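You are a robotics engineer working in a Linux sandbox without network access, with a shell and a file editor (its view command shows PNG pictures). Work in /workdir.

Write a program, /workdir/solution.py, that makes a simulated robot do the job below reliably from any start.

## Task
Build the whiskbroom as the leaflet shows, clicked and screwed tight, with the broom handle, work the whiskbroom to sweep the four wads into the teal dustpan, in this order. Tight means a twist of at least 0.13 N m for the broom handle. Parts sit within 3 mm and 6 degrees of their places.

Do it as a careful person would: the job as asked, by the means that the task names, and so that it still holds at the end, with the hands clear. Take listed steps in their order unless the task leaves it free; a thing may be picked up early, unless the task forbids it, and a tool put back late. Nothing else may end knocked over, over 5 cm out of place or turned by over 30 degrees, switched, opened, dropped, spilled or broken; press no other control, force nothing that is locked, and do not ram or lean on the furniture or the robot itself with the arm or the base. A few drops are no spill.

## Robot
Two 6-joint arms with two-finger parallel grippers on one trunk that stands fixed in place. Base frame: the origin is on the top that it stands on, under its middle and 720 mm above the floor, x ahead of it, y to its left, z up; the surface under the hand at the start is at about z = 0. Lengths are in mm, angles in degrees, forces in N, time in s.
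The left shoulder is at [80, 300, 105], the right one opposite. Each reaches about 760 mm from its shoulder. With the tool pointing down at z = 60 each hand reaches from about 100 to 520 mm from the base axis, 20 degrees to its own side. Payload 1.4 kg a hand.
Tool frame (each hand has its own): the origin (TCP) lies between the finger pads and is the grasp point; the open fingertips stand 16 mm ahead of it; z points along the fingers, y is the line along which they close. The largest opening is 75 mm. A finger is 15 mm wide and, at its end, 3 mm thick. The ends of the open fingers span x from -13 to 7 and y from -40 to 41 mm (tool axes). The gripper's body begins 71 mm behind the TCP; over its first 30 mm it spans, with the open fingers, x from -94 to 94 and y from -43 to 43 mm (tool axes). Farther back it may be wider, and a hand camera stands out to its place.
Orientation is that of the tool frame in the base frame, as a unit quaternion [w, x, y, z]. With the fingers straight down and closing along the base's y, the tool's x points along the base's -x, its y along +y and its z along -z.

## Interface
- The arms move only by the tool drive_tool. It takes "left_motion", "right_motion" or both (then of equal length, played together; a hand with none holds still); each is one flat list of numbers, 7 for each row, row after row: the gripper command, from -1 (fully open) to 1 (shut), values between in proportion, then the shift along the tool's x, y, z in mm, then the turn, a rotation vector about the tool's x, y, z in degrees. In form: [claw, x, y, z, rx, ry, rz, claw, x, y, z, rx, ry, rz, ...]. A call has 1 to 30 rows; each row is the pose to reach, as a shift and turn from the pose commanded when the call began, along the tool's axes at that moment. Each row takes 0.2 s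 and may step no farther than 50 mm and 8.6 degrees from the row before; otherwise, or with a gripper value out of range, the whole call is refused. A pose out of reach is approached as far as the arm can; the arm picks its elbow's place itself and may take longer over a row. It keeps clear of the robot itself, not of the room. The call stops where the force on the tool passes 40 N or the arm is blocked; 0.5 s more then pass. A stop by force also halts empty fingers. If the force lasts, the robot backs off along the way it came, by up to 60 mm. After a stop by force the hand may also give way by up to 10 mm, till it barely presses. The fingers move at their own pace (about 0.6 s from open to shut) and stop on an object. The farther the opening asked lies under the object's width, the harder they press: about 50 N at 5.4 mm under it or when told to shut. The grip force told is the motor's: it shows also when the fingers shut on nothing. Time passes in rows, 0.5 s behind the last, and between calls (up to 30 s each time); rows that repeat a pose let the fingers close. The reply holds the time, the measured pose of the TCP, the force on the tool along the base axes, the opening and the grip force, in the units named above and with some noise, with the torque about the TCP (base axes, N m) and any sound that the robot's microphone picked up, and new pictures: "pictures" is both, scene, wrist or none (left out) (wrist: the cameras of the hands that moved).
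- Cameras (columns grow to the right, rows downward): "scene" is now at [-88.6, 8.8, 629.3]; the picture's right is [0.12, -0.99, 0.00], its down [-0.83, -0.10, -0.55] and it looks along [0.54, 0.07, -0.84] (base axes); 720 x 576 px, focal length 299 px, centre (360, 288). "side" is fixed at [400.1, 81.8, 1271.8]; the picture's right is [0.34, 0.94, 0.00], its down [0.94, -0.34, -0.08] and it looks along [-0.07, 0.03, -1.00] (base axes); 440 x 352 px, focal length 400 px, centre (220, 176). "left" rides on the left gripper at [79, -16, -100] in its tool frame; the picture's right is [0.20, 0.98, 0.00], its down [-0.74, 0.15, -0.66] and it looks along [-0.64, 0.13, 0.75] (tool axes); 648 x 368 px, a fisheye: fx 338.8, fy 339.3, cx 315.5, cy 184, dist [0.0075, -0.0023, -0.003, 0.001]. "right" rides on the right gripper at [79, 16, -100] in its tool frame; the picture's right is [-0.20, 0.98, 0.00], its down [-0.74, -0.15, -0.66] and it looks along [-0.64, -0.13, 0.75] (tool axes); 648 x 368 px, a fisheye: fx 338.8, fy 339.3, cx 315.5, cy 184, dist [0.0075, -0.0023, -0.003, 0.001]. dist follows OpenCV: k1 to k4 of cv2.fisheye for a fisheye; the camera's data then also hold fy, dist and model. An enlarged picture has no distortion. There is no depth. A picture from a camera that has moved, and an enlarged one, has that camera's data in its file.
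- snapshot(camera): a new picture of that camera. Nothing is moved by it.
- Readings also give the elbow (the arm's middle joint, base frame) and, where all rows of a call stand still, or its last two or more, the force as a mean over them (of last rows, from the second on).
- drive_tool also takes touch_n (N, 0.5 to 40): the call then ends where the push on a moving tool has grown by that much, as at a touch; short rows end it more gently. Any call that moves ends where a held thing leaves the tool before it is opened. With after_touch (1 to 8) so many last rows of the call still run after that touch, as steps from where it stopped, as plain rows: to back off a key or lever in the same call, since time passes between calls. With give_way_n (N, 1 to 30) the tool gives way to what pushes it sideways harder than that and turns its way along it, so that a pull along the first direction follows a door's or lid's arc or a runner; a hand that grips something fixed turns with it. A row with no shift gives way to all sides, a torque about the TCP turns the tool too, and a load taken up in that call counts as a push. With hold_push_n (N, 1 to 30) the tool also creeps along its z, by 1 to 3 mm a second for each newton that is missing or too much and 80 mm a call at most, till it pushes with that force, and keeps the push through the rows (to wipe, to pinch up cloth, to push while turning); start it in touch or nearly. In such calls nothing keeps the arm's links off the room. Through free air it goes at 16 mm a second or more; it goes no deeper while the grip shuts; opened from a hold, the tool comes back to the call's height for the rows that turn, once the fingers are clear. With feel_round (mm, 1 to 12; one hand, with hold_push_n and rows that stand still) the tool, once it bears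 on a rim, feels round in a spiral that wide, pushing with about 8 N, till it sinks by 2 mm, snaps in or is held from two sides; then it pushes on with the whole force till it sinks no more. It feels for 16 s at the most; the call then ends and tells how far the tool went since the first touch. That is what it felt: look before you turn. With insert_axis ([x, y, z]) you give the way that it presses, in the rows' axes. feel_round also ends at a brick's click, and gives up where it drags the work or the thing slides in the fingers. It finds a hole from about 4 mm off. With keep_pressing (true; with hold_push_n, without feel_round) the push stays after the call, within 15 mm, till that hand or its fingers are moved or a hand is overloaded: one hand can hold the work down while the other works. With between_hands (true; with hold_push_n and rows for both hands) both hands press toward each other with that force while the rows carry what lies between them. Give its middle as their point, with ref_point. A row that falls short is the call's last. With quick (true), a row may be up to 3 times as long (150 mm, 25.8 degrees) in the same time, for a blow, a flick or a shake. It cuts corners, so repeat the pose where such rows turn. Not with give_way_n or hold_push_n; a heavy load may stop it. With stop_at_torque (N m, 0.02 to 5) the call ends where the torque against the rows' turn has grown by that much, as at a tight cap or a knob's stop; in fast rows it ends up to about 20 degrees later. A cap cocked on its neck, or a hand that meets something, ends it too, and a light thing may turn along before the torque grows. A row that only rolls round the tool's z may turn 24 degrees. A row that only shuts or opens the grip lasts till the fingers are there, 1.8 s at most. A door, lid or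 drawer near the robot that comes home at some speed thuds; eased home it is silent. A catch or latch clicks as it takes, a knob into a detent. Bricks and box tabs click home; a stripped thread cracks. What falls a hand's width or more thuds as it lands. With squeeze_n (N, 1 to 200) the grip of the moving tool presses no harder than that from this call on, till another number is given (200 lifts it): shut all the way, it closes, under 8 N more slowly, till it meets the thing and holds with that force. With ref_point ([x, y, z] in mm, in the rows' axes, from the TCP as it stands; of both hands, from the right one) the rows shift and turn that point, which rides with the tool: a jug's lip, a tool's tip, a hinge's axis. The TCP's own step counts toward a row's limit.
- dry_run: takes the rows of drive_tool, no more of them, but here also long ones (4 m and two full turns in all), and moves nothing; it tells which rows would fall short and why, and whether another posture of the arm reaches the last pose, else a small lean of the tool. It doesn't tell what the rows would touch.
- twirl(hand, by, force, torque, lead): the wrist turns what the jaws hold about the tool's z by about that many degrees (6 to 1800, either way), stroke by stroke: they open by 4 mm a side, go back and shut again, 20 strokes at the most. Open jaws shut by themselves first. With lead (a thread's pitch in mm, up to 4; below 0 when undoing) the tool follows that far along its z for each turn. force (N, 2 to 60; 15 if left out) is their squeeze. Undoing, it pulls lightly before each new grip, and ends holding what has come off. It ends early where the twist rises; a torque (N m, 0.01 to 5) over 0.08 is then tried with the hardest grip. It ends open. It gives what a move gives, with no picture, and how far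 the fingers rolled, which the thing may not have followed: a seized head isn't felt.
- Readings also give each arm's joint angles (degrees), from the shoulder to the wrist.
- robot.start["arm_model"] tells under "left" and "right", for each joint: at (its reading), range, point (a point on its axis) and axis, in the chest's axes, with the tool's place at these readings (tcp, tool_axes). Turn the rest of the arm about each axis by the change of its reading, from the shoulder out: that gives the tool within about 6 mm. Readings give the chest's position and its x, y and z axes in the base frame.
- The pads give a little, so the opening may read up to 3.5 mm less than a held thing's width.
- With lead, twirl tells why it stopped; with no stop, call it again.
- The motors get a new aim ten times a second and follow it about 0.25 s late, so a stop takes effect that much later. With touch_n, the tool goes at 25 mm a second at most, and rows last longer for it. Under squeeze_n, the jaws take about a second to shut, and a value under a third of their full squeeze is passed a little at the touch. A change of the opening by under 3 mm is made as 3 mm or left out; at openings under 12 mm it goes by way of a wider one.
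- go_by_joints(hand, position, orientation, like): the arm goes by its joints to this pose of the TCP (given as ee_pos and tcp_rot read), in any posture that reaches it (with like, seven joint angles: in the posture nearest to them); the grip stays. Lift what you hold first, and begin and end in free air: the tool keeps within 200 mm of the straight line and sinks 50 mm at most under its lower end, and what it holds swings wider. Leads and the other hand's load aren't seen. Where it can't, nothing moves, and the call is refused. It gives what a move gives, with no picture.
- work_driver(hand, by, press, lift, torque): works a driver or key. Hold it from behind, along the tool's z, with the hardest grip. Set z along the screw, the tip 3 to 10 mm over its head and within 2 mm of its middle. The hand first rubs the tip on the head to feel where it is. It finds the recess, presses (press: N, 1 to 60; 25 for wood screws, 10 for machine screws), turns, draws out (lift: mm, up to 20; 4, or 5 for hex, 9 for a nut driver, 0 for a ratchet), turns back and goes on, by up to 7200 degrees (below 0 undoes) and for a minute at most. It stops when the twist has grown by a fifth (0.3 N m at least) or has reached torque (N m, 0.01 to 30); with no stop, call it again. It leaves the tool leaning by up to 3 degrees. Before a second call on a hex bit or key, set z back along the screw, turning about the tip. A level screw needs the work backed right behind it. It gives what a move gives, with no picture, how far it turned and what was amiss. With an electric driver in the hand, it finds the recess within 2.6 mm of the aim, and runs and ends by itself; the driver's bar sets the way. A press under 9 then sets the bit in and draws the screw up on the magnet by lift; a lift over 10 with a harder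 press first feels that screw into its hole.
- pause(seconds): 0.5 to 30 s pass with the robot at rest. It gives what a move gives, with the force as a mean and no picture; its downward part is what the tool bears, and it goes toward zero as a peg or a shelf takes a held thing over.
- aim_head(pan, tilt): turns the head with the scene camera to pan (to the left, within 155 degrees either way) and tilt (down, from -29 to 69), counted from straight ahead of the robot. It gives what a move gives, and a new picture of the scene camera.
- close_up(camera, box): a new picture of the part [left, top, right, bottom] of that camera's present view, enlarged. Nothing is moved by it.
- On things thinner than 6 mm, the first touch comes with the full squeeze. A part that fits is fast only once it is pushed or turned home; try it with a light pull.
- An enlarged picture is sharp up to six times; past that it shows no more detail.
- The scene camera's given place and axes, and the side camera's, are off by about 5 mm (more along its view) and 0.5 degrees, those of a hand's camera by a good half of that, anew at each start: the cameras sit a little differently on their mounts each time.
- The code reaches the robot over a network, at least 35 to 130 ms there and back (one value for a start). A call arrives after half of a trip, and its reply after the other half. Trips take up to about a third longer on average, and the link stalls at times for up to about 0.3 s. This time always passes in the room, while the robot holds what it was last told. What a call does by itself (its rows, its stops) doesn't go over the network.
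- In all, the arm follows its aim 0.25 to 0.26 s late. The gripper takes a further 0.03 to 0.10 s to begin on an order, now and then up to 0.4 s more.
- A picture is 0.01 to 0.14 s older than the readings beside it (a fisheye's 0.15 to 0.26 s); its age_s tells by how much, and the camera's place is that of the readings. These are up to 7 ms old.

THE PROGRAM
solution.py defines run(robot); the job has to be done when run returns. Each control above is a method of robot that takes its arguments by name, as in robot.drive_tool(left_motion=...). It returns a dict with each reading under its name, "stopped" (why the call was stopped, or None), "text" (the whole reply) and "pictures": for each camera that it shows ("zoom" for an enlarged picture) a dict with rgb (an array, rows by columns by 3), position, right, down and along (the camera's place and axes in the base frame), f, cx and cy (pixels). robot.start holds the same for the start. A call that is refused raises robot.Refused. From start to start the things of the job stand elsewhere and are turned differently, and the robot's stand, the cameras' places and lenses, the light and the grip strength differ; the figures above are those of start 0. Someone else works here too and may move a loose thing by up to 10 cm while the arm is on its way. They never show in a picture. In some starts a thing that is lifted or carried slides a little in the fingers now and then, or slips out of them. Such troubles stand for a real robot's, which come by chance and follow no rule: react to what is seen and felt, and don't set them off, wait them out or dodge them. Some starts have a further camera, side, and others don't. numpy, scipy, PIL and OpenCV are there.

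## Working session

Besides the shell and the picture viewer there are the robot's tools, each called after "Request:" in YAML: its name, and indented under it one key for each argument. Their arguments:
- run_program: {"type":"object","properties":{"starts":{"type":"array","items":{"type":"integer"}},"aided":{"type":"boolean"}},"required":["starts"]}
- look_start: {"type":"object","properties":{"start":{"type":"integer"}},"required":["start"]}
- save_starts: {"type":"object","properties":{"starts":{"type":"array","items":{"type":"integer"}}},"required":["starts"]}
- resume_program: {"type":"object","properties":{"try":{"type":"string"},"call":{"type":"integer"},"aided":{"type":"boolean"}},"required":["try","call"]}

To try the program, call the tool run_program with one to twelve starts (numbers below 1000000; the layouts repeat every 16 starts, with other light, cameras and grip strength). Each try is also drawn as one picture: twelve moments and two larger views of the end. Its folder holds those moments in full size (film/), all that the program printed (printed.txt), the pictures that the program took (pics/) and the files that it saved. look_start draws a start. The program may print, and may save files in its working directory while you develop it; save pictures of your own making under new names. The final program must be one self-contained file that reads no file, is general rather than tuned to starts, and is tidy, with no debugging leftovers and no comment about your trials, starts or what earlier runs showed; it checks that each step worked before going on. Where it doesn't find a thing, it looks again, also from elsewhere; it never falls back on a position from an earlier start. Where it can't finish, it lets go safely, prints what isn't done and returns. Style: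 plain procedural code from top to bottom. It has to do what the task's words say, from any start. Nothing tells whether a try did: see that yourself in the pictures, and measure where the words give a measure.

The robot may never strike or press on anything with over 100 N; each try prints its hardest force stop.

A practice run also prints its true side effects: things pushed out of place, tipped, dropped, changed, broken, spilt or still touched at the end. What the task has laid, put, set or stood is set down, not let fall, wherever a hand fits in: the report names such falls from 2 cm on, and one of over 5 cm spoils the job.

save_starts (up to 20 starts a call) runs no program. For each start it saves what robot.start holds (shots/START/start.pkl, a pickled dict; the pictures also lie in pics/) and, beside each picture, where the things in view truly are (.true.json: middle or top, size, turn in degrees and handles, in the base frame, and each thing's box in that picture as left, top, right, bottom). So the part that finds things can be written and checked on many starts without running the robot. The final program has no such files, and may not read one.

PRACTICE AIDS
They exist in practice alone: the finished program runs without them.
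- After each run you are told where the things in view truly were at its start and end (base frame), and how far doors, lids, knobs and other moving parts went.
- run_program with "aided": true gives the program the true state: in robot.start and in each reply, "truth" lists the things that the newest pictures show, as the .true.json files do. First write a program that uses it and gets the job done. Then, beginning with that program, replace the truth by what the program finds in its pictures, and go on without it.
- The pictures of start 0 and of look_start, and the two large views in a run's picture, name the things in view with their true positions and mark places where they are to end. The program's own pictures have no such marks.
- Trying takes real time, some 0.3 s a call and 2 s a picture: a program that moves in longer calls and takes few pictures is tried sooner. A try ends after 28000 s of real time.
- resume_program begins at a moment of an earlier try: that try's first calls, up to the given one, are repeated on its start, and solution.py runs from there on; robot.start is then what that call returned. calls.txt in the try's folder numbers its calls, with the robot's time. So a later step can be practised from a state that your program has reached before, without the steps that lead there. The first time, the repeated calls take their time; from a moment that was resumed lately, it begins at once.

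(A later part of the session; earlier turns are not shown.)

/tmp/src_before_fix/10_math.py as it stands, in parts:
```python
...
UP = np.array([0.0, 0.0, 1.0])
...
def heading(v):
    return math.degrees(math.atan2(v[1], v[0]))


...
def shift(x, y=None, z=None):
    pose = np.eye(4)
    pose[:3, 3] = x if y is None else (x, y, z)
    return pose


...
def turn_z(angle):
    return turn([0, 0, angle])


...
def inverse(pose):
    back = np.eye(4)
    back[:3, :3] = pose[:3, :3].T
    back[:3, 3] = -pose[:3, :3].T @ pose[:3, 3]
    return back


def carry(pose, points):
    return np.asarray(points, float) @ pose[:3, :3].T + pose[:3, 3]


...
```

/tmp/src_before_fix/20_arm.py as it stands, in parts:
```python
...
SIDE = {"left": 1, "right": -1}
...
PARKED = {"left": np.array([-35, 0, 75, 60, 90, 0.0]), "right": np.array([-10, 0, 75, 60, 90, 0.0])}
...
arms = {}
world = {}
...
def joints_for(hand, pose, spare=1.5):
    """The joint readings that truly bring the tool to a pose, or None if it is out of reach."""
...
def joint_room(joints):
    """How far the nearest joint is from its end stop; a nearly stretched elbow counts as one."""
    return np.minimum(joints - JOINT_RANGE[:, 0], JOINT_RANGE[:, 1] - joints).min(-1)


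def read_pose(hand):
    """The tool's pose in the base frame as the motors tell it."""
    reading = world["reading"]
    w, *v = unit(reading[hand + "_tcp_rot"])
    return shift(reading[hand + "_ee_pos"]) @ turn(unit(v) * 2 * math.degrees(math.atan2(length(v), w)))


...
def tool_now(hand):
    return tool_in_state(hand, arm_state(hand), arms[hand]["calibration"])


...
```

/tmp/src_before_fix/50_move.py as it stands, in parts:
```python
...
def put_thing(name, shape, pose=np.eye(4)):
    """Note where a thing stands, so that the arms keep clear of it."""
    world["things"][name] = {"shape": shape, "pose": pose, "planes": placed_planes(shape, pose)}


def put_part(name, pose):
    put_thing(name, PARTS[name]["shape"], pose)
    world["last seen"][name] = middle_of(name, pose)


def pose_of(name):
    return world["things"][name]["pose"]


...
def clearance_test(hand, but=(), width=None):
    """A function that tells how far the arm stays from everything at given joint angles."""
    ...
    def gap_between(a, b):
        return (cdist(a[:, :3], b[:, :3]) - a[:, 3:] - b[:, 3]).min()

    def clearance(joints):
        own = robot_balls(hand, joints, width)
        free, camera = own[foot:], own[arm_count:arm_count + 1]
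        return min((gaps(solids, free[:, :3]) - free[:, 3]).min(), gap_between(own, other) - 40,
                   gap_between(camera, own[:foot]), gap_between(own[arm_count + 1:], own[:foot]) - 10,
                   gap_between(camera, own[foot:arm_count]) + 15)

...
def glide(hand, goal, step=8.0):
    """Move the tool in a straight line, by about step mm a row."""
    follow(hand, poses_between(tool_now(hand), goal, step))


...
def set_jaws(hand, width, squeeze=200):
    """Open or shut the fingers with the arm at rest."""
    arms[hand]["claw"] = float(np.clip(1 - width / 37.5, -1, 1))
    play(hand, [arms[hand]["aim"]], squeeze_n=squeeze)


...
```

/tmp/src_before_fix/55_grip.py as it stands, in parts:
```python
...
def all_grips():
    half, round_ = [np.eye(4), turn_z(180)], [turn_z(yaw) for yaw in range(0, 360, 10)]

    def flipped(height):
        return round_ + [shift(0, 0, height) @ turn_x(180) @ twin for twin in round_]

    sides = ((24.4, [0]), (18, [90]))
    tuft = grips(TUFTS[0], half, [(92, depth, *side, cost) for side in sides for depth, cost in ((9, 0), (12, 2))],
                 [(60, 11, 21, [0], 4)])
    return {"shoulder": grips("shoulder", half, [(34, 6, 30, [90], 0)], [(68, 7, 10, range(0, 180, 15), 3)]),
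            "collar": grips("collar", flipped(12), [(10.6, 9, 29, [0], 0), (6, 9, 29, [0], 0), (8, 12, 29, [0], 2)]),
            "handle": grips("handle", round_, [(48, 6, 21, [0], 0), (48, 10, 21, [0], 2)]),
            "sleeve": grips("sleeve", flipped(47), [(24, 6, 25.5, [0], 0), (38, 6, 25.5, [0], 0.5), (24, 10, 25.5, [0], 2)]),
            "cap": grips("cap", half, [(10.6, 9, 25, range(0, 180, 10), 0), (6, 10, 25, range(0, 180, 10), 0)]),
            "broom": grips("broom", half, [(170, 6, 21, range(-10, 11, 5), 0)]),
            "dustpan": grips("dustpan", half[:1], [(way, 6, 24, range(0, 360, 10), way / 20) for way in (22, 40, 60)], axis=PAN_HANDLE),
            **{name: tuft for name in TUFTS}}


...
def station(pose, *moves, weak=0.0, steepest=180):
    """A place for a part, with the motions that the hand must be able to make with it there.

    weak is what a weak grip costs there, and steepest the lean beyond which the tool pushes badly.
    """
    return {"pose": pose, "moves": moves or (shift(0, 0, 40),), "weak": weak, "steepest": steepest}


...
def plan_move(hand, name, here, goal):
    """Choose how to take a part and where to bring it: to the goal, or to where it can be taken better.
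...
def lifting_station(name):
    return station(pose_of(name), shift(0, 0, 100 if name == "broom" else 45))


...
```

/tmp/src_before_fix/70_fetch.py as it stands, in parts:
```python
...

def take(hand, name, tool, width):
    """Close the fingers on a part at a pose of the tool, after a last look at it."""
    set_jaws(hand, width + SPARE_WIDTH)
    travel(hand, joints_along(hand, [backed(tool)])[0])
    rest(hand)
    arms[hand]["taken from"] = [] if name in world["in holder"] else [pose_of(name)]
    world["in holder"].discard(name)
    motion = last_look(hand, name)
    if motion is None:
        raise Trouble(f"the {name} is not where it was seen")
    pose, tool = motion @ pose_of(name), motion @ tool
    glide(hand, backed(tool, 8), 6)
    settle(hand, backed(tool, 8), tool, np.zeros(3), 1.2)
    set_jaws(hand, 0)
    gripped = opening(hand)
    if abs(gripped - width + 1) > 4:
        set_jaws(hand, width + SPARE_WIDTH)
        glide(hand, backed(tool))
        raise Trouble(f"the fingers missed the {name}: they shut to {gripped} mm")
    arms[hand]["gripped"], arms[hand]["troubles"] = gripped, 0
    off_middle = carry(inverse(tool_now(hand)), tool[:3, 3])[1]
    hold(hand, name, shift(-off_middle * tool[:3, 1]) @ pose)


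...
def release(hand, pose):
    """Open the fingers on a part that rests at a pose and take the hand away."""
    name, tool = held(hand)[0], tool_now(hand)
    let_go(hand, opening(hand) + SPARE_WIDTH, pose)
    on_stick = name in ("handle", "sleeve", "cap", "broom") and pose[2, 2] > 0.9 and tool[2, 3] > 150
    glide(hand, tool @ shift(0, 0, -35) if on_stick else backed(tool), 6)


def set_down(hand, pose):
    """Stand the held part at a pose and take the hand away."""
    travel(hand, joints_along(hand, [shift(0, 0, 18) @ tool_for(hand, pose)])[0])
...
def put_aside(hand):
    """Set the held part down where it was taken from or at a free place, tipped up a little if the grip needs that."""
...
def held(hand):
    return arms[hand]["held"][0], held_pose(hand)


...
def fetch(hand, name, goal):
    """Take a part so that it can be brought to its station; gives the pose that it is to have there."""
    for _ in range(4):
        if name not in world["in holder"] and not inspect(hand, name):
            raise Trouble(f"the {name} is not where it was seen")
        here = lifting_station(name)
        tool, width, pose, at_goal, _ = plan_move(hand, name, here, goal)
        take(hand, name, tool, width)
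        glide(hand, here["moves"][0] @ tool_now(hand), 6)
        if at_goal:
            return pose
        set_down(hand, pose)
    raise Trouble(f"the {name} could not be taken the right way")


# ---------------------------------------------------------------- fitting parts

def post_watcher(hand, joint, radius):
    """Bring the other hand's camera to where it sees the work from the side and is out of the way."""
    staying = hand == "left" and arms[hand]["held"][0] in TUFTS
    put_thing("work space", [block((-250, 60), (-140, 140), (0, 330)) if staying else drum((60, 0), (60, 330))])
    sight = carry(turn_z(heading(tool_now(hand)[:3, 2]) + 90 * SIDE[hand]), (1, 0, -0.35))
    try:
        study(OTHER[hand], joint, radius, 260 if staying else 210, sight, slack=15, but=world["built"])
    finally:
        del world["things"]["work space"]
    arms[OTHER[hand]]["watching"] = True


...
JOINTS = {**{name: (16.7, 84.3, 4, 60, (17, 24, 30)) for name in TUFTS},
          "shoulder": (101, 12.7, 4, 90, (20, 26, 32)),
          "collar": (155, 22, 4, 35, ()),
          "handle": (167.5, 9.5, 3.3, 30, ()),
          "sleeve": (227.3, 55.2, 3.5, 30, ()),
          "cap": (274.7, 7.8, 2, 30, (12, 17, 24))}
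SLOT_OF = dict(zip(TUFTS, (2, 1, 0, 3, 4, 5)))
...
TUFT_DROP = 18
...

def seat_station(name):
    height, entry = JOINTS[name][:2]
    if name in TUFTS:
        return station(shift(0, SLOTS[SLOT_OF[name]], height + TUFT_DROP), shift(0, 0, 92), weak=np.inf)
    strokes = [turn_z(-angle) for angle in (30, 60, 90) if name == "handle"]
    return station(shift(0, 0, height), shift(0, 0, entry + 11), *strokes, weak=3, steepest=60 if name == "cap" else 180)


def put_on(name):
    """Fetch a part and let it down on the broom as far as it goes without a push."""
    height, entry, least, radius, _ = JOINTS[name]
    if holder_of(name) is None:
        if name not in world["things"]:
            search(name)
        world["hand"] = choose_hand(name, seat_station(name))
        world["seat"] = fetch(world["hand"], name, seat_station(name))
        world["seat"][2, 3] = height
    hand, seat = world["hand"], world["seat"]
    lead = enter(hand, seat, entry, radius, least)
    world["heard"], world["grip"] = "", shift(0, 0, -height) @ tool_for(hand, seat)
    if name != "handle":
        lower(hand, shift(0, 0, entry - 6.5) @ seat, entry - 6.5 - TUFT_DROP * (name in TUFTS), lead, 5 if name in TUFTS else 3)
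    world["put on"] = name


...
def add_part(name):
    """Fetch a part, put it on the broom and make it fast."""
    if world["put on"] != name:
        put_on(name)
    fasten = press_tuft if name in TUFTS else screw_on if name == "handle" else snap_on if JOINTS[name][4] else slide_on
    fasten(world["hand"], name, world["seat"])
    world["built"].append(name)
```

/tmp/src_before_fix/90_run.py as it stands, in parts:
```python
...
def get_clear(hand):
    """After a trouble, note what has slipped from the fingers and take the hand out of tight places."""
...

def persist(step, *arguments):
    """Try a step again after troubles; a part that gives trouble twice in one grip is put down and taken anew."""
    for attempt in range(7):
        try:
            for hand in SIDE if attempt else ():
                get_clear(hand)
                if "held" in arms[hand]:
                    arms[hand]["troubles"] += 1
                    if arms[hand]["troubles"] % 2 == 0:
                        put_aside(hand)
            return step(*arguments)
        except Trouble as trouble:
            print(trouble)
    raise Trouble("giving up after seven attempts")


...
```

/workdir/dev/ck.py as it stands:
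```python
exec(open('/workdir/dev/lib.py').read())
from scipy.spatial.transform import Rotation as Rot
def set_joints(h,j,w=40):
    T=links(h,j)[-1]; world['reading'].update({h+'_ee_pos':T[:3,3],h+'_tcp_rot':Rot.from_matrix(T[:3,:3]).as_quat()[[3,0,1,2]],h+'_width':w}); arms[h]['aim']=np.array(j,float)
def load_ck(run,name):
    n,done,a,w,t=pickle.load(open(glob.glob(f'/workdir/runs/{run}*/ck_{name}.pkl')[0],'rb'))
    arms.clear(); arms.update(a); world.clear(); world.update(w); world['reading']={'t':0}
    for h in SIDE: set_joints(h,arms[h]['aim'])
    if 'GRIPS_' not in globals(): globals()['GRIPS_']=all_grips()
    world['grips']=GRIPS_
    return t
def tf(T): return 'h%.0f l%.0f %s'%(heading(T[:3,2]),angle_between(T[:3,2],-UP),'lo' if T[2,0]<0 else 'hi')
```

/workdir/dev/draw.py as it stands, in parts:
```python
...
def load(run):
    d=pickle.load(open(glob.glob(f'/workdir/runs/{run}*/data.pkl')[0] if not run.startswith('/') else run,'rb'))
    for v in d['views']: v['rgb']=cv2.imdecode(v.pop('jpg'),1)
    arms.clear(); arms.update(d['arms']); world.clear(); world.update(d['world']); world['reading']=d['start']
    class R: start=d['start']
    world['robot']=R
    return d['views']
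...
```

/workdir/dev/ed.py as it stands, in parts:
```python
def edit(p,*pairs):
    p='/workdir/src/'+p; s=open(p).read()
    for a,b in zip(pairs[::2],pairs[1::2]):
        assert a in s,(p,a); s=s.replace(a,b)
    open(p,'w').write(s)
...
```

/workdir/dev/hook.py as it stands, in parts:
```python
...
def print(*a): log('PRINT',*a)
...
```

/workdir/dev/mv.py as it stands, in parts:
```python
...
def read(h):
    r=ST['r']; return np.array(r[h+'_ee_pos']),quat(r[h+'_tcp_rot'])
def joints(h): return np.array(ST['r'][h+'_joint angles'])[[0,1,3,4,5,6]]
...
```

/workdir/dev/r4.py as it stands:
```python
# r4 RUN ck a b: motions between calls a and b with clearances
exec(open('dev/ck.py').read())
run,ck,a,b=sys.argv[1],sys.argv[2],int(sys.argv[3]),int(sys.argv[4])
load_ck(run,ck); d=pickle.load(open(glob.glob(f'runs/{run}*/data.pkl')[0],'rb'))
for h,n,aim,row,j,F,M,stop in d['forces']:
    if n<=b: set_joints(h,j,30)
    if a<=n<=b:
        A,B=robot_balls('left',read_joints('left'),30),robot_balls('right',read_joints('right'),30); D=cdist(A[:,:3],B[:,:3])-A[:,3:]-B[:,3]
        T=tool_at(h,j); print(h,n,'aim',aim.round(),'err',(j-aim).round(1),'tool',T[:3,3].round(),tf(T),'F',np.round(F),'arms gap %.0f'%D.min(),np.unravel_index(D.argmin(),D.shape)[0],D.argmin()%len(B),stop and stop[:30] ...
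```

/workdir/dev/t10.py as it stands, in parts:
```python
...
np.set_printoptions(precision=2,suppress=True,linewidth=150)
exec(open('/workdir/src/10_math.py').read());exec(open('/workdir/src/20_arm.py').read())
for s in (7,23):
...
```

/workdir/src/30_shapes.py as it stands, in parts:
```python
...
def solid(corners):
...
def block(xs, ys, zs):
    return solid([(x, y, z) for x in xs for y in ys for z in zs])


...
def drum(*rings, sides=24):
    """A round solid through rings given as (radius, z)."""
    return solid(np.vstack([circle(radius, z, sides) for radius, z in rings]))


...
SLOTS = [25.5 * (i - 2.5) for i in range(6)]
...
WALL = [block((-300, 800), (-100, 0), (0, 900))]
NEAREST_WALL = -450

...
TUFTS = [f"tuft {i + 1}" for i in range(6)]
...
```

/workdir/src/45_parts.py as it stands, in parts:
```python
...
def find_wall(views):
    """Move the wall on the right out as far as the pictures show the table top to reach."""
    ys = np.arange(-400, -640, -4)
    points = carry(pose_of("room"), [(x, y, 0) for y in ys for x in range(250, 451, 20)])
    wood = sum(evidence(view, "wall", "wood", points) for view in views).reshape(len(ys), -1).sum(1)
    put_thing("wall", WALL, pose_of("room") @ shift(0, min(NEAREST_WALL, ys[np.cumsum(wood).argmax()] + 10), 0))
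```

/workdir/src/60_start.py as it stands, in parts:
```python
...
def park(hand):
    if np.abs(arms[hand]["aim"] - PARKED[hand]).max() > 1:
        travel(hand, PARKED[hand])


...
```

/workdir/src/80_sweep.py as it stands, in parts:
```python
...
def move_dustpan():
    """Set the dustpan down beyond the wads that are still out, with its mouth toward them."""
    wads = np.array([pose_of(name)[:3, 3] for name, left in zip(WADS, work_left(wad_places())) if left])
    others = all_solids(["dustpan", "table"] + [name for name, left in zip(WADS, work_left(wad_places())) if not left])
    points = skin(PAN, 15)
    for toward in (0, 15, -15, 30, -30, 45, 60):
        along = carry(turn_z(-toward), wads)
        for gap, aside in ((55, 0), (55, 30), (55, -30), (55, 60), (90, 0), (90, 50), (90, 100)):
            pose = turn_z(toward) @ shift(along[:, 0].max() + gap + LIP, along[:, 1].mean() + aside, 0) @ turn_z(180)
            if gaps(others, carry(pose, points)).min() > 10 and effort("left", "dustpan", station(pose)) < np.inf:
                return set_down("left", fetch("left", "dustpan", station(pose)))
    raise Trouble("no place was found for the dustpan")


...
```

```bash
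cd /workdir; cat > /tmp/f2.py <<'E'
exec(open('dev/ed.py').read())
edit('45_parts.py','ys[np.cumsum(wood).argmax()] + 10), 0))','ys[np.cumsum(wood).argmax()] + 28), 0))','''"""Move the wall on the right out as far as the pictures show the table top to reach."""''','''"""Move the wall on the right out to a little short of where the pictures show the table top to end."""''')
edit('30_shapes.py','NEAREST_WALL = -450','NEAREST_WALL = -455')
# 1 seat
edit('70_fetch.py','''    """Take a part so that it can be brought to its station; gives the pose that it is to have there."""''','''    """Take a part so that it can be brought to its station."""''',
'''        take(hand, name, tool, width)
        glide(hand, here["moves"][0] @ tool_now(hand), 6)
        if at_goal:
            return pose
''','''        if at_goal:
            put_part(name, pose_of(name) @ inverse(pose) @ goal["pose"])
        take(hand, name, tool, width)
        glide(hand, here["moves"][0] @ tool_now(hand), 6)
        if at_goal:
            return
''','''def seat_station(name):
    height, entry = JOINTS[name][:2]
    if name in TUFTS:
        return station(shift(0, SLOTS[SLOT_OF[name]], height + TUFT_DROP), shift(0, 0, 92), weak=np.inf)
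    strokes = [turn_z(-angle) for angle in (30, 60, 90) if name == "handle"]
    return station(shift(0, 0, height), shift(0, 0, entry + 11), *strokes, weak=3, steepest=60 if name == "cap" else 180)
''','''def seat_of(name):
    return shift(0, SLOTS[SLOT_OF[name]] if name in TUFTS else 0, JOINTS[name][0])


def seat_station(name):
    if name in TUFTS:
        return station(shift(0, 0, TUFT_DROP) @ seat_of(name), shift(0, 0, 92), weak=np.inf)
    strokes = [turn_z(-angle) for angle in (30, 60, 90) if name == "handle"]
    return station(seat_of(name), shift(0, 0, JOINTS[name][1] + 11), *strokes, weak=3, steepest=60 if name == "cap" else 180)
''','''        world["seat"] = fetch(world["hand"], name, seat_station(name))
        world["seat"][2, 3] = height
    hand, seat = world["hand"], world["seat"]
''','''        fetch(world["hand"], name, seat_station(name))
    hand, seat = world["hand"], seat_of(name)
''','''fasten(world["hand"], name, world["seat"])''','''fasten(world["hand"], name, seat_of(name))''')
edit('80_sweep.py','''                return set_down("left", fetch("left", "dustpan", station(pose)))''','''                fetch("left", "dustpan", station(pose))
                return set_down("left", pose)''')
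# 10 dustpan width
edit('55_grip.py','(way, 6, 24, range(0, 360, 10), way / 20)','(way, 6, 27.5, range(0, 360, 10), way / 20)')
E
python /tmp/f2.py; grep -n "take dustpan\|missed the dustpan" runs/0*/log.txt | cut -c1-200
```

```text
runs/031_start3/log.txt:27:<run_path>.Trouble: the fingers missed the dustpan
runs/036_start131/log.txt:189:[631 t=1125 cpu=93] PRINT the fingers missed the dustpan: they shut to 29.2 mm
runs/036_start131/log.txt:197:[662 t=1166 cpu=98] PRINT the fingers missed the dustpan: they shut to 29.2 mm
runs/036_start131/log.txt:205:[694 t=1209 cpu=102] PRINT the fingers missed the dustpan: they shut to 29.2 mm
runs/036_start131/log.txt:213:[725 t=1252 cpu=106] PRINT the fingers missed the dustpan: they shut to 29.2 mm
```

```bash
cd /workdir; sed -n 183,228p runs/036_start131/log.txt | cut -c1-220; grep -n -i "dustpan" runs/031_start*/log.txt runs/033*/log.txt| cut -c1-220 | head
```

```text
[612 t=1093 cpu=90] best_pose dustpan (array([116.5, 512.1,   0.1]), 'tilt', 0, 'yaw', 98, np.float64(0.62))
[612 t=1093 cpu=90] survey_wads left (True, [array([2., 3.]), array([-1.,  1.]), array([0., 1.]), array([3., 2.]), array([-0.,  0.])], (array([-75.+206.j, -78.+280.j,  11.+165.j,  -6.+268.j]), array([8.14, 9.12, 5.91, 7.
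[612 t=1093 cpu=90] plan_move left dustpan ('h-31 l38 lo', np.int64(24), array([136., 443.,   0.]), np.True_)
[621 t=1107 cpu=93] best_pose dustpan (array([114.6, 512.8,   0. ]), 'tilt', 0, 'yaw', 98, np.float64(0.67))
[621 t=1107 cpu=93] plan_move left dustpan ('h-31 l38 lo', np.int64(24), array([136., 443.,   0.]), np.True_)
[628 t=1121 cpu=93] settle 2 [ 0.4 -1.1 -0.5] [-0.2  0.1  0.2]
[631 t=1125 cpu=93] PRINT the fingers missed the dustpan: they shut to 29.2 mm
[633 t=1127 cpu=93] get_clear left None
[634 t=1128 cpu=93] get_clear right None
[645 t=1140 cpu=95] survey_wads left (True, [array([1., 1.]), array([-2., -1.]), array([-1.,  0.]), array([3., 1.]), array([2., 1.])], (array([-73.+202.j, -76.+276.j,  12.+162.j,  -5.+266.j]), array([8.05, 9.04, 5.86, 7.
[645 t=1140 cpu=95] plan_move left dustpan ('h-42 l31 lo', np.int64(24), array([137., 444.,   0.]), np.True_)
[653 t=1148 cpu=97] best_pose dustpan (array([114.4, 511.9,   0. ]), 'tilt', 0, 'yaw', 98, np.float64(0.66))
[653 t=1148 cpu=97] plan_move left dustpan ('h-31 l38 lo', np.int64(24), array([137., 444.,   0.]), np.True_)
[659 t=1162 cpu=98] settle 1 [-1.  -0.5 -0.2] [-0.1  0.3  0.2]
[662 t=1166 cpu=98] PRINT the fingers missed the dustpan: they shut to 29.2 mm
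[664 t=1169 cpu=98] get_clear left None
[665 t=1170 cpu=98] get_clear right None
[676 t=1183 cpu=99] survey_wads left (True, [array([1., 1.]), array([-5., -2.]), array([-1.,  0.]), array([2., 1.]), array([2., 0.])], (array([-74.+203.j, -76.+274.j,  11.+163.j,  -5.+265.j]), array([8.07, 9.01, 5.88, 7.
[676 t=1183 cpu=99] plan_move left dustpan ('h-31 l38 lo', np.int64(24), array([137., 445.,  -0.]), np.True_)
[684 t=1191 cpu=101] best_pose dustpan (array([113.8, 512.1,   0.1]), 'tilt', 0, 'yaw', 98, np.float64(0.66))
[684 t=1191 cpu=101] plan_move left dustpan ('h-31 l38 lo', np.int64(24), array([137., 445.,  -0.]), np.True_)
[691 t=1205 cpu=102] settle 2 [-0.2  0.9  0. ] [-0.3  0.2  0.4]
[694 t=1209 cpu=102] PRINT the fingers missed the dustpan: they shut to 29.2 mm
[696 t=1212 cpu=102] get_clear left None
[697 t=1213 cpu=102] get_clear right None
[706 t=1224 cpu=103] survey_wads left (True, [array([1., 1.]), array([-5., -2.]), array([-1.,  0.]), array([3., 1.]), array([ 1., -1.])], (array([-74.+203.j, -76.+274.j,  11.+162.j,  -4.+265.j]), array([8.07, 9.01, 5.87,
[706 t=1224 cpu=103] plan_move left dustpan ('h-31 l38 lo', np.int64(24), array([137., 445.,   0.]), np.True_)
[715 t=1232 cpu=105] best_pose dustpan (array([113.7, 512.8,   0.1]), 'tilt', 0, 'yaw', 98, np.float64(0.69))
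[715 t=1232 cpu=105] plan_move left dustpan ('h-31 l38 lo', np.int64(24), array([137., 445.,  -0.]), np.True_)
[722 t=1247 cpu=106] settle 2 [ 0.3 -0.4 -1. ] [-0.   0.1  0.2]
[725 t=1252 cpu=106] PRINT the fingers missed the dustpan: they shut to 29.2 mm
[727 t=1254 cpu=106] get_clear left None
[728 t=1255 cpu=106] get_clear right None
[737 t=1266 cpu=107] survey_wads left (True, [array([1., 1.]), array([-5., -2.]), array([-1.,  0.]), array([2., 1.]), array([ 2., -0.])], (array([-74.+202.j, -76.+273.j,  11.+162.j,  -5.+265.j]), array([8.06, 9.01, 5.87,
[737 t=1266 cpu=107] plan_move left dustpan ('h-31 l38 lo', np.int64(24), array([137., 445.,   0.]), np.True_)
[746 t=1275 cpu=109] best_pose dustpan (array([113. , 512.6,   0.1]), 'tilt', 0, 'yaw', 98, np.float64(0.7))
[746 t=1275 cpu=109] plan_move left dustpan ('h-42 l31 lo', np.int64(24), array([137., 445.,  -0.]), np.True_)
[753 t=1289 cpu=109] settle 2 [-0.6  0.3 -1.4] [-0.  -0.1  0.3]
[754 t=1290 cpu=110] take left dustpan [26.9, 38.2]
[759 t=1301 cpu=111] check_hold [-0.8  0.7 -1.8 -0.4 -2.5  0.2] at [129.2 444.7  20.8] share 0.55 [-1.0]
[763 t=1309 cpu=111] set_down left 
[763 t=1309 cpu=111] move_dustpan None
[773 t=1327 cpu=112] survey_wads left (True, [array([3., 1.]), array([-1.,  0.]), array([1., 1.]), array([4., 2.]), array([0., 0.])], (array([210.+28.j, 283.+40.j, 178.-60.j, 279.-33.j]), array([1.  , 1.22, 1.31, 1.14]),
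[773 t=1327 cpu=112] plan_move left broom ('h10 l63 lo', np.int64(21), array([ 10., 480.,  70.]), np.True_)
[780 t=1347 cpu=113] settle 1 [ 0.1  1.  -0.5] [0.3 0.5 0.2]
[781 t=1348 cpu=113] take left broom [19.9, 38.2]
runs/031_start0/log.txt:2:[31 t=48 cpu=10] best_pose dustpan (array([ 77.5, 577.6,   5.4]), 'tilt', 3, 'yaw', -91, np.float64(0.61))
runs/031_start0/log.txt:4:[31 t=48 cpu=10] plan_move left dustpan ('h92 l42 lo', np.int64(21), array([102., 444.,   0.]), np.True_)
runs/031_start0/log.txt:5:[39 t=58 cpu=14] best_pose dustpan (array([ 81. , 577.1,   0.1]), 'tilt', 0, 'yaw', -92, np.float64(0.71))
runs/031_start0/log.txt:6:[39 t=58 cpu=14] plan_move left dustpan ('h88 l42 lo', np.int64(21), array([102., 444.,   0.]), np.True_)
runs/031_start0/log.txt:8:[49 t=77 cpu=14] take left dustpan [21.7, 75.0]
runs/031_start0/log.txt:11:[57 t=93 cpu=15] move_dustpan None
runs/031_start13/log.txt:2:[32 t=47 cpu=10] best_pose dustpan (array([ 64. , 515.6,   0. ]), 'tilt', 0, 'yaw', -85, np.float64(0.66))
runs/031_start13/log.txt:4:[32 t=47 cpu=10] plan_move left dustpan ('h95 l39 lo', np.int64(21), array([ 97., 473.,  -0.]), np.True_)
runs/031_start13/log.txt:5:[42 t=58 cpu=14] best_pose dustpan (array([ 60.9, 517.1,   0. ]), 'tilt', 0, 'yaw', -85, np.float64(0.72))
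runs/031_start13/log.txt:6:[42 t=58 cpu=14] plan_move left dustpan ('h95 l39 lo', np.int64(21), array([ 97., 473.,  -0.]), np.True_)
```

```bash
cd /workdir; grep -n "PRINT\|GAVE\|CHECKPOINT" runs/036_start128/log.txt runs/036_start130/log.txt | cut -c1-330
```

```text
runs/036_start128/log.txt:9:[50 t=97 cpu=21] CHECKPOINT ready
runs/036_start128/log.txt:22:[89 t=157 cpu=25] CHECKPOINT tuft 1
runs/036_start128/log.txt:38:[137 t=241 cpu=30] CHECKPOINT tuft 2
runs/036_start128/log.txt:48:[172 t=314 cpu=36] PRINT the right arm did not get through: right hand out of reach, approached as far as the arm can
runs/036_start128/log.txt:51:[176 t=318 cpu=36] PRINT the right arm did not get through: right hand out of reach, approached as far as the arm can
runs/036_start128/log.txt:54:[180 t=322 cpu=37] PRINT the right arm did not get through: right hand out of reach, approached as far as the arm can
runs/036_start128/log.txt:57:[184 t=326 cpu=37] PRINT the right arm did not get through: right hand out of reach, approached as far as the arm can
runs/036_start128/log.txt:60:[188 t=330 cpu=37] PRINT the right arm did not get through: right hand out of reach, approached as far as the arm can
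runs/036_start128/log.txt:63:[192 t=335 cpu=37] PRINT the right arm did not get through: right hand out of reach, approached as far as the arm can
runs/036_start128/log.txt:66:[196 t=339 cpu=37] PRINT the right arm did not get through: right hand out of reach, approached as far as the arm can
runs/036_start128/log.txt:67:[196 t=339 cpu=37] GAVE UP giving up after seven attempts
runs/036_start128/log.txt:70:[199 t=349 cpu=38] PRINT the left arm did not get through: left hand out of reach, approached as far as the arm can
runs/036_start128/log.txt:71:[201 t=351 cpu=38] PRINT the left arm does not reach that far
runs/036_start130/log.txt:11:[52 t=102 cpu=21] CHECKPOINT ready
runs/036_start130/log.txt:27:[97 t=171 cpu=27] CHECKPOINT tuft 1
runs/036_start130/log.txt:32:[103 t=187 cpu=28] PRINT the tuft 2 is not where it was seen
runs/036_start130/log.txt:48:[151 t=280 cpu=37] CHECKPOINT tuft 2
runs/036_start130/log.txt:57:[184 t=354 cpu=47] PRINT the right hand found no way to press the tuft 3
runs/036_start130/log.txt:60:[188 t=359 cpu=48] PRINT the right hand found no way to press the tuft 3
runs/036_start130/log.txt:63:[191 t=362 cpu=48] PRINT the right hand found no way to press the tuft 3
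runs/036_start130/log.txt:66:[194 t=364 cpu=48] PRINT the right hand found no way to press the tuft 3
runs/036_start130/log.txt:69:[197 t=367 cpu=48] PRINT the right hand found no way to press the tuft 3
runs/036_start130/log.txt:72:[200 t=370 cpu=48] PRINT the right hand found no way to press the tuft 3
runs/036_start130/log.txt:75:[203 t=373 cpu=48] PRINT the right hand found no way to press the tuft 3
runs/036_start130/log.txt:76:[203 t=373 cpu=48] GAVE UP giving up after seven attempts
```

```bash
cd /workdir; sed -n 38,49p runs/036_start128/log.txt | cut -c1-250; python dev/r4.py 036_start128 tuft2 138 176 | cut -c1-200; sed -n 48,58p runs/036_start130/log.txt | cut -c1-250; python dev/r4.py 036_start130 tuft2 152 188 | cut -c1-200
```

```text
[137 t=241 cpu=30] CHECKPOINT tuft 2
[139 t=249 cpu=31] plan_move right tuft 3 ('h90 l57 lo', np.float64(18.0), array([  0., -64.,  35.]), np.True_)
[139 t=249 cpu=31] plan_move right tuft 3 ('h90 l57 lo', np.float64(18.0), array([  0., -64.,  35.]), np.True_)
[145 t=260 cpu=31] settle 1 [-0.1 -0.6  0.2] [-0.1 -0.  -0.1]
[146 t=261 cpu=31] take right tuft 3 [0.0, 16.8]
[157 t=287 cpu=36] check_hold [-0.1 -0.6  0.2  0.2 -0.1  0.7] at [  0.8 -64.7 125.1] share 0.75 [0.71, 0.72]
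[162 t=298 cpu=36] settle 4 [ 0.3 -0.3 -0.5] [0.1 0.  0.1]
[164 t=298 cpu=36] check_hold [-0.   0.4 -0.   0.1  0.   0.3] at [ -0.1 -63.5 117. ] share 0.73 [0.7, 0.75]
[167 t=302 cpu=36] check_hold [-0.3 -0.6  0.2 -0.2  0.1 -0.2] at [ -0.1 -63.9  91. ] share 0.73 [0.65, 0.71]
[172 t=314 cpu=36] KEY right hand out of reach, approached as far as the arm can row 25 (row 25: the arm would meet the other arm; short by 3.0 mm and 3.0 degrees)
[172 t=314 cpu=36] PRINT the right arm did not get through: right hand out of reach, approached as far as the arm can
[173 t=315 cpu=36] get_clear left None
right 138 aim [-10.   0.  75.  60.  90.   0.] err [ 0.1  0.3 -0.6  0.9 -0.5 -0.4] tool [  50. -401.  279.] h-7 l41 lo F [-2.  0. -3.] arms gap 253 19 5 None
left 139 aim [-35.   0.  75.  60.  90.   0.] err [-0.   0.  -0.2 -0.4  0.4  0.6] tool [-40. 476. 290.] h36 l45 lo F [-3. -2. -5.] arms gap 465 17 17 None
right 140 aim [-10.   0.  75.  60.  90.   0.] err [ 0.2  0.2 -0.4  0.8 -0.4 -0.5] tool [  50. -401.  280.] h-8 l42 lo F [ 4. -1.  3.] arms gap 465 17 17 None
right 141 aim [ 70.  42.  58.  20.  74. -11.] err [ 0.1 -0.1  0.   0.9  0.8  0.7] tool [-150.  248.  135.] h89 l56 lo F [-3. -8. -2.] arms gap 87 6 27 None
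right 144 aim [ 70.  46.  57.  17.  74. -11.] err [ 0.1 -0.3  0.1  0.9  0.8  0.6] tool [-153.  264.  113.] h90 l57 lo F [ -3. -10.  -1.] arms gap 81 6 27 None
right 145 aim [ 70.  48.  56.  16.  74. -10.] err [ 0.  -0.4  0.4  0.7 -0.2 -0.3] tool [-152.  267.  105.] h91 l57 lo F [-4. -8. -2.] arms gap 83 5 27 None
right 146 aim [ 70.  48.  56.  16.  74. -10.] err [-0.  -0.  -0.3  0.7 -0.1 -0.3] tool [-151.  269.  107.] h90 l57 lo F [-1. -3.  0.] arms gap 84 5 27 None
right 147 aim [ 70.  49.  43.  29.  74. -10.] err [ 0.1 -0.3  0.3 -1.1  0.1  0. ] tool [-149.  270.  154.] h90 l58 lo F [ -3. -10.  -2.] arms gap 85 7 27 None
right 148 aim [ 26.   9.  83.  48.  41. -46.] err [ 0.2 -0.5  0.7 -0.9  1.   0.5] tool [  1. -71. 224.] h89 l57 lo F [-3.  0. -2.] arms gap 370 17 58 None
left 149 aim [ 75.  -2.  89.  30. 142.  65.] err [-0.4  0.2 -0.6 -0.5 -0.9  1.1] tool [-120. -137.  327.] h-19 l74 lo F [1. 0. 0.] arms gap 58 48 31 None
left 150 aim [ 75.  19.  95.  28. 157.   1.] err [ 0.  -0.3  0.2  0.2 -0.7  0.8] tool [-83. -95. 162.] h2 l71 lo F [ 0.  6. -1.] arms gap 56 58 39 None
right 158 aim [ 26.   9.  84.  46.  42. -45.] err [ 0.1 -0.3  0.4  0.4  0.9 -0.4] tool [ -1. -68. 221.] h89 l57 lo F [ 2. -0.  2.] arms gap 55 89 39 None
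right 159 aim [ 26.   8.  86.  45.  42. -45.] err [ 0.  -0.  -0.2  0.7  0.7  0.5] tool [ -0. -71. 215.] h89 l57 lo F [1. 1. 2.] arms gap 54 89 39 None
right 160 aim [ 26.   9.  86.  45.  41. -46.] err [ 0.1  0.1 -0.4  1.1  0.8  0.5] tool [  0. -70. 215.] h89 l57 lo F [2. 1. 3.] arms gap 55 165 230 None
right 161 aim [ 26.   9.  86.  44.  41. -46.] err [ 0.1 -0.1  0.   0.5  0.8  0.3] tool [  1. -70. 215.] h89 l57 lo F [0. 1. 2.] arms gap 55 165 230 None
right 162 aim [ 26.   9.  86.  45.  41. -46.] err [-0.1 -0.  -0.   0.7  0.7  0.2] tool [  1. -70. 215.] h89 l57 lo F [-2. -1. -0.] arms gap 55 165 230 None
right 165 aim [ 26.   8.  92.  39.  41. -45.] err [ 0.1  0.4 -0.1  0.6  0.5  0.1] tool [  1. -69. 189.] h89 l57 lo F [5. 1. 2.] arms gap 41 48 231 None
right 168 aim [ 26.   9. 105.  25.  41. -45.] err [ 0.   0.1 -0.4  1.1  0.5 -0.1] tool [  0. -69. 133.] h89 l57 lo F [-1. -0.  2.] arms gap 29 48 157 None
right 169 aim [ 26.   9. 105.  25.  41. -45.] err [ 0.1 -0.  -0.2  0.7  0.7  0.1] tool [  0. -69. 133.] h89 l57 lo F [-1. -1. -0.] arms gap 29 48 157 None
right 170 aim [ 26.   8. 102.  30.  42. -45.] err [ 0.1  0.2 -0.  -0.8 -0.1  0.1] tool [  1. -67. 152.] h89 l58 lo F [-1.  0. -2.] arms gap 32 48 216 None
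right 171 aim [ 26.   8. 102.  30.  42. -45.] err [ 0.1  0.2 -0.1 -0.  -0.2  0. ] tool [ -1. -68. 151.] h89 l57 lo F [2. 1. 0.] arms gap 30 48 188 None
right 172 aim [ 40.  32.  55.  78.  76. -48.] err [-1.5 -3.3  6.  -6.2 -4.4  0.7] tool [  2. -60. 151.] h90 l23 lo F [-5. -3. -2.] arms gap 34 48 229 None
right 175 aim [ 38.  29.  61.  71.  72. -47.] err [-0.  -0.1  0.2 -0.2 -0.   0. ] tool [  2. -60. 151.] h90 l24 lo F [-3. -4. -2.] arms gap 34 48 229 None
right 176 aim [ 40.  32.  55.  78.  76. -48.] err [-1.6 -3.4  6.2 -6.3 -4.4  0.7] tool [  2. -60. 151.] h90 l24 lo F [-4. -2. -2.] arms gap 34 48 229 None
[151 t=280 cpu=37] CHECKPOINT tuft 2
[153 t=290 cpu=38] plan_move right tuft 3 ('h90 l60 lo', np.float64(18.0), array([  0., -64.,  35.]), np.True_)
[153 t=290 cpu=38] plan_move right tuft 3 ('h90 l60 lo', np.float64(18.0), array([  0., -64.,  35.]), np.True_)
[159 t=302 cpu=38] settle 1 [ 1.  -0.1 -0.2] [-0.1  0.2 -0.2]
[160 t=302 cpu=38] take right tuft 3 [0.0, 17.0]
[171 t=335 cpu=47] check_hold [-0.8 -1.3  0.2  0.   0.4  0.7] at [ -3.9 -65.2 124.6] share 0.69 [0.72, 0.74]
[175 t=344 cpu=47] settle 3 [ 0.1 -0.3  0.1] [-0.1  0.  -0.1]
[177 t=344 cpu=47] check_hold [-0.1 -0.1  0.3 -0.1  0.1 -0. ] at [ -1.  -64.  117.4] share 0.73 [0.6, 0.71]
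[180 t=347 cpu=47] check_hold [ 0.1  0.6 -0.2 -0.3  0.   0.3] at [  0.  -64.6  93.3] share 0.76 [0.77, 0.69]
[184 t=354 cpu=47] PRINT the right hand found no way to press the tuft 3
[186 t=357 cpu=48] get_clear left None
right 152 aim [-10.   0.  75.  60.  90.   0.] err [ 0.3  0.4 -0.3  0.9  0.1 -0.2] tool [  64. -405.  291.] h-9 l46 lo F [ 2. -0.  4.] arms gap 231 19 2 None
left 153 aim [-35.   0.  75.  60.  90.   0.] err [-0.  -0.5  1.1 -1.4  0.3  0.5] tool [  5. 473. 279.] h36 l43 lo F [-3. -3. -4.] arms gap 463 17 17 None
right 154 aim [-10.   0.  75.  60.  90.   0.] err [ 0.3  0.2 -0.4  0.5  0.1 -0.1] tool [  65. -405.  294.] h-9 l46 lo F [-4.  1. -4.] arms gap 463 17 17 None
right 155 aim [ 71.  37.  70.  15.  73. -10.] err [-0.2 -0.6  0.8  0.1  0.5  0.5] tool [-148.  246.  136.] h89 l60 lo F [-1. -3.  2.] arms gap 48 6 58 None
right 158 aim [ 72.  42.  69.  11.  74. -10.] err [-0.1 -0.1 -0.   0.9  0.1  0.6] tool [-152.  264.  111.] h90 l60 lo F [-2. -8. -2.] arms gap 42 6 27 None
right 159 aim [72. 43. 68. 10. 74. -9.] err [-0.1 -0.2  0.1  0.7 -0.2 -0. ] tool [-152.  268.  105.] h90 l60 lo F [-2. -8. -1.] arms gap 41 5 27 None
right 160 aim [72. 43. 68. 10. 74. -9.] err [-0.1 -0.2  0.   0.7 -0.3 -0.1] tool [-152.  268.  105.] h90 l60 lo F [-0. -0.  0.] arms gap 41 5 27 None
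right 161 aim [71. 42. 59. 22. 74. -9.] err [-0.  -0.2  0.8 -1.3  0.1  0.1] tool [-149.  268.  148.] h90 l60 lo F [-1. -4. -2.] arms gap 43 6 27 None
right 162 aim [ 25.   7.  89.  49.  38. -47.] err [ 0.1 -0.2  0.3  0.6 -0.3 -0.2] tool [ -4. -72. 221.] h91 l60 lo F [-4. -2. -3.] arms gap 351 17 58 None
left 163 aim [ 36. -33. 109.  43. 142.  48.] err [ 0.3 -0.  -0.7  1.7  0.9 -0.2] tool [-30. 206. 311.] h23 l72 lo F [ 1. -1.  1.] arms gap 190 19 166 None
left 164 aim [ 80.  26.  84.  51. 159.  25.] err [-0.1 -0.4  0.8 -1.4 -0.6 -0. ] tool [ -82. -100.  157.] h3 l70 lo F [ 1.  6. -1.] arms gap 50 58 39 None
left 165 aim [ 80.  26.  83.  52. 160.  23.] err [-0.1 -0.6  0.8 -1.1 -0.9 -0. ] tool [ -82. -100.  162.] h4 l71 lo F [ 1.  6. -1.] arms gap 51 89 39 None
right 172 aim [ 26.   6.  91.  47.  40. -45.] err [-0.1  0.1  0.3  0.7 -0.7 -0.6] tool [ -4. -70. 217.] h90 l60 lo F [ 2. -1.  0.] arms gap 48 89 39 None
right 173 aim [ 26.   6.  92.  45.  39. -45.] err [ 0.1 -0.  -0.2  0.7  0.9  0.3] tool [ -1. -72. 212.] h88 l59 lo F [-0.  0.  0.] arms gap 49 89 39 None
right 174 aim [ 25.   6.  92.  45.  38. -46.] err [-0.1  0.2 -0.4  1.1  0.6  0.3] tool [ -1. -71. 213.] h89 l60 lo F [0. 1. 2.] arms gap 50 89 39 None
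right 175 aim [ 26.   6.  92.  45.  38. -46.] err [-0.   0.1 -0.4  1.   0.8  0.3] tool [ -1. -71. 213.] h89 l60 lo F [0. 1. 2.] arms gap 50 89 39 None
right 178 aim [ 25.   6.  98.  39.  38. -46.] err [-0.   0.3 -0.5  1.2  0.8  0.2] tool [  0. -71. 190.] h89 l60 lo F [3. 1. 2.] arms gap 39 48 231 None
right 181 aim [ 25.   7. 111.  25.  38. -45.] err [-0.1  0.2 -0.6  1.3  0.5 -0.2] tool [ -0. -71. 131.] h89 l60 lo F [-1. -0.  2.] arms gap 27 48 157 None
right 182 aim [ 25.   7. 111.  25.  38. -45.] err [-0.   0.2 -0.4  0.9  0.5 -0.2] tool [ -0. -71. 131.] h89 l60 lo F [0. 1. 2.] arms gap 27 48 157 None
right 183 aim [ 26.   6. 107.  30.  39. -45.] err [-0.1  0.3  0.2 -0.6 -0.  -0.1] tool [  1. -71. 147.] h89 l61 lo F [ 1. -0. -3.] arms gap 29 48 196 None
right 184 aim [ 26.   6. 107.  30.  39. -45.] err [ 0.   0.   0.3 -0.6  0.1  0.1] tool [ -0. -70. 148.] h89 l61 lo F [ 4.  1. -0.] arms gap 28 48 196 None
left 186 aim [ 83.  28.  74.  67. 160.  32.] err [ 0.  -0.4  0.7 -1.  -0.7 -0.6] tool [-103. -103.  190.] h3 l71 lo F [ 2.  6. -2.] arms gap 42 48 35 None
right 188 aim [ 26.   6. 107.  30.  39. -45.] err [ 0.   0.   0.3 -0.5  0.1  0.1] tool [ -0. -70. 148.] h89 l61 lo F [ 3. -0.  0.] arms gap 42 48 35 None
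```

```bash
cd /workdir; cat > /tmp/f3.py <<'E'
exec(open('dev/ed.py').read())
edit('55_grip.py','(way, 6, 27.5, range(0, 360, 10), way / 20)','(way, 6, 26, range(0, 360, 10), way / 20)')
edit('70_fetch.py','if abs(gripped - width + 1) > 4:','if abs(gripped - width + 1) > (7 if name == "dustpan" else 4):')
# 5 + arm to arm
edit('20_arm.py','''def read_pose(hand):''','''def ease(joints):
    """Like the joints' room, but the elbow counts by the reach that it has left."""
    left = 129 * (np.cos(np.radians(5.1)) - np.cos(np.radians(joints[..., 2] - 13.8) / 2))
    return np.minimum(joint_room(joints), 2 * left)


def wrist_reach(joints):
    """How far the wrist is ahead of the first joint's axis; behind it, the robot would take another posture."""
    upper, fore, wrist = np.radians(np.cumsum(joints[1:4]))
    return 20 + 264 * math.sin(upper) + 245 * math.sin(fore) - 60 * math.cos(fore) + 74 * math.sin(wrist)


def read_pose(hand):''')
edit('50_move.py','''gap_between(own, other) - 40,
''','''gap_between(own, other) - 40,
                   gap_between(own[:arm_count], other[:arm_count]) - 58, wrist_reach(joints) - 55,
''')
# 4 watcher
edit('70_fetch.py','''    staying = hand == "left" and arms[hand]["held"][0] in TUFTS
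    put_thing("work space", [block((-250, 60), (-140, 140), (0, 330)) if staying else drum((60, 0), (60, 330))])
    sight = carry(turn_z(heading(tool_now(hand)[:3, 2]) + 90 * SIDE[hand]), (1, 0, -0.35))
''','''    name, tool = held(hand)[0], tool_now(hand)
    staying = hand == "left" and name in TUFTS
    body = carry(tool, block((-120, 120), (-65, 65), (-200, -20))["corners"])
    put_thing("work space", [block((-250, 60), (-140, 140), (0, 330)) if staying else drum((60, 0), (60, 330)),
                             solid(np.vstack([body, body - (JOINTS[name][1] + 10) * UP]))])
    across = heading(tool[:3, 2]) + 90 * SIDE[hand]
    sight = carry(turn_z(across if hand == "left" else min(across, -35)), (1, 0, -0.35))
''','''    set_jaws(hand, 0)
    head, tip =''','''    if hand == "right":
        park("left")
    set_jaws(hand, 0)
    head, tip =''')
# 6
edit('90_run.py','''            for hand in SIDE if attempt else ():
                get_clear(hand)
                if "held" in arms[hand]:
                    arms[hand]["troubles"] += 1
                    if arms[hand]["troubles"] % 2 == 0:
                        put_aside(hand)
            return''','''            if attempt:
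                recover()
            return''','''def persist(step, *arguments):
    """Try a step again after troubles; a part that gives trouble twice in one grip is put down and taken anew."""
''','''def recover():
    """Park the empty hands; a part that gives trouble twice in one grip is put down to be taken anew."""
    for hand in SIDE:
        get_clear(hand)
    for hand in sorted(SIDE, key=lambda hand: "held" in arms[hand]):
        if "held" in arms[hand]:
            arms[hand]["troubles"] += 1
            if arms[hand]["troubles"] % 2 == 0:
                put_aside(hand)
        if "held" not in arms[hand]:
            park(hand)


def persist(step, *arguments):
    """Try a step again after troubles."""
''')
E
python /tmp/f3.py
cat > dev/s3.py <<'E'
exec(open('dev/ck.py').read())
for run in sys.argv[1:]:
    load_ck(run,'collar'); d=pickle.load(open(glob.glob(f'runs/{run}*/data.pkl')[0],'rb'))
    for h in SIDE: set_joints(h,PARKED[h],40)
    for hand in SIDE:
        try: tool,w,pose,at,c=plan_move(hand,'handle',lifting_station('handle'),seat_station('handle'))
        except Trouble as e: print(run,hand,e); continue
        g=pose@inverse(pose_of('handle'))@tool
        print(run,hand,'take',tf(tool),'seat',tf(g),at,'%.1f'%c)
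        cl=clearance_test(hand,('shoulder','collar','handle'),41)
        out=[]
        for a in range(45,-140,-15):
            j=joints_for(hand,turn_z(a)@g,3); out.append(f'{a}:--' if j is None else '%d:j3=%.0f e%.0f c%.0f'%(a,j[2],ease(j),cl(j)))
        print('    ',' '.join(out))
E
python dev/s3.py 036_start141 036_start139 036_start137 036_start131
```

```text
036_start141 left take h-60 l54 lo seat h0 l54 lo True 4.4
     45:-- 30:-- 15:j3=43 e8 c86 0:j3=66 e25 c91 -15:j3=77 e37 c91 -30:j3=82 e43 c91 -45:j3=82 e44 c91 -60:j3=78 e39 c91 -75:j3=68 e28 c91 -90:j3=49 e11 c91 -105:-- -120:-- -135:--
036_start141 right take h20 l48 lo seat h80 l48 lo True 4.6
     45:-- 30:-- 15:j3=30 e1 c91 0:j3=57 e17 c91 -15:j3=70 e29 c91 -30:j3=76 e36 c91 -45:j3=77 e37 c91 -60:j3=75 e34 c91 -75:j3=67 e26 c91 -90:j3=53 e14 c91 -105:-- -120:-- -135:--
036_start139 left take h-50 l51 lo seat h10 l51 lo True 4.5
     45:-- 30:-- 15:-- 0:j3=55 e16 c91 -15:j3=70 e29 c91 -30:j3=77 e37 c91 -45:j3=79 e40 c91 -60:j3=77 e38 c91 -75:j3=70 e30 c91 -90:j3=56 e17 c91 -105:-- -120:-- -135:--
036_start139 right take h20 l48 lo seat h80 l48 lo True 4.9
     45:-- 30:-- 15:j3=35 e4 c91 0:j3=59 e19 c91 -15:j3=70 e30 c91 -30:j3=76 e36 c91 -45:j3=76 e36 c91 -60:j3=73 e32 c91 -75:j3=64 e23 c91 -90:j3=47 e10 c86 -105:-- -120:-- -135:--
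036_start137 left take h-60 l51 lo seat h-0 l51 lo True 4.2
     45:-- 30:-- 15:j3=67 e24 c91 0:j3=81 e40 c91 -15:j3=88 e50 c91 -30:j3=92 e54 c91 -45:j3=92 e54 c91 -60:j3=88 e49 c91 -75:j3=79 e38 c91 -90:j3=64 e21 c91 -105:-- -120:-- -135:--
036_start137 right take h30 l51 lo seat h90 l51 lo True 5.1
     45:-- 30:-- 15:-- 0:j3=54 e15 c91 -15:j3=69 e29 c91 -30:j3=77 e37 c91 -45:j3=79 e40 c91 -60:j3=77 e38 c91 -75:j3=71 e30 c91 -90:j3=57 e17 c88 -105:-- -120:-- -135:--
036_start131 left take h-60 l48 lo seat h10 l48 lo True 4.1
     45:-- 30:-- 15:j3=50 e10 c91 0:j3=69 e28 c91 -15:j3=79 e40 c91 -30:j3=85 e47 c91 -45:j3=87 e50 c91 -60:j3=85 e47 c91 -75:j3=79 e40 c91 -90:j3=68 e27 c91 -105:j3=49 e8 c91 -120:-- -135:--
036_start131 right take h30 l54 lo seat h80 l54 lo True 5.3
     45:-- 30:-- 15:j3=47 e10 c91 0:j3=68 e27 c91 -15:j3=78 e38 c91 -30:j3=82 e43 c91 -45:j3=82 e43 c91 -60:j3=77 e37 c91 -75:j3=66 e25 c91 -90:j3=44 e8 c62 -105:-- -120:-- -135:--
```

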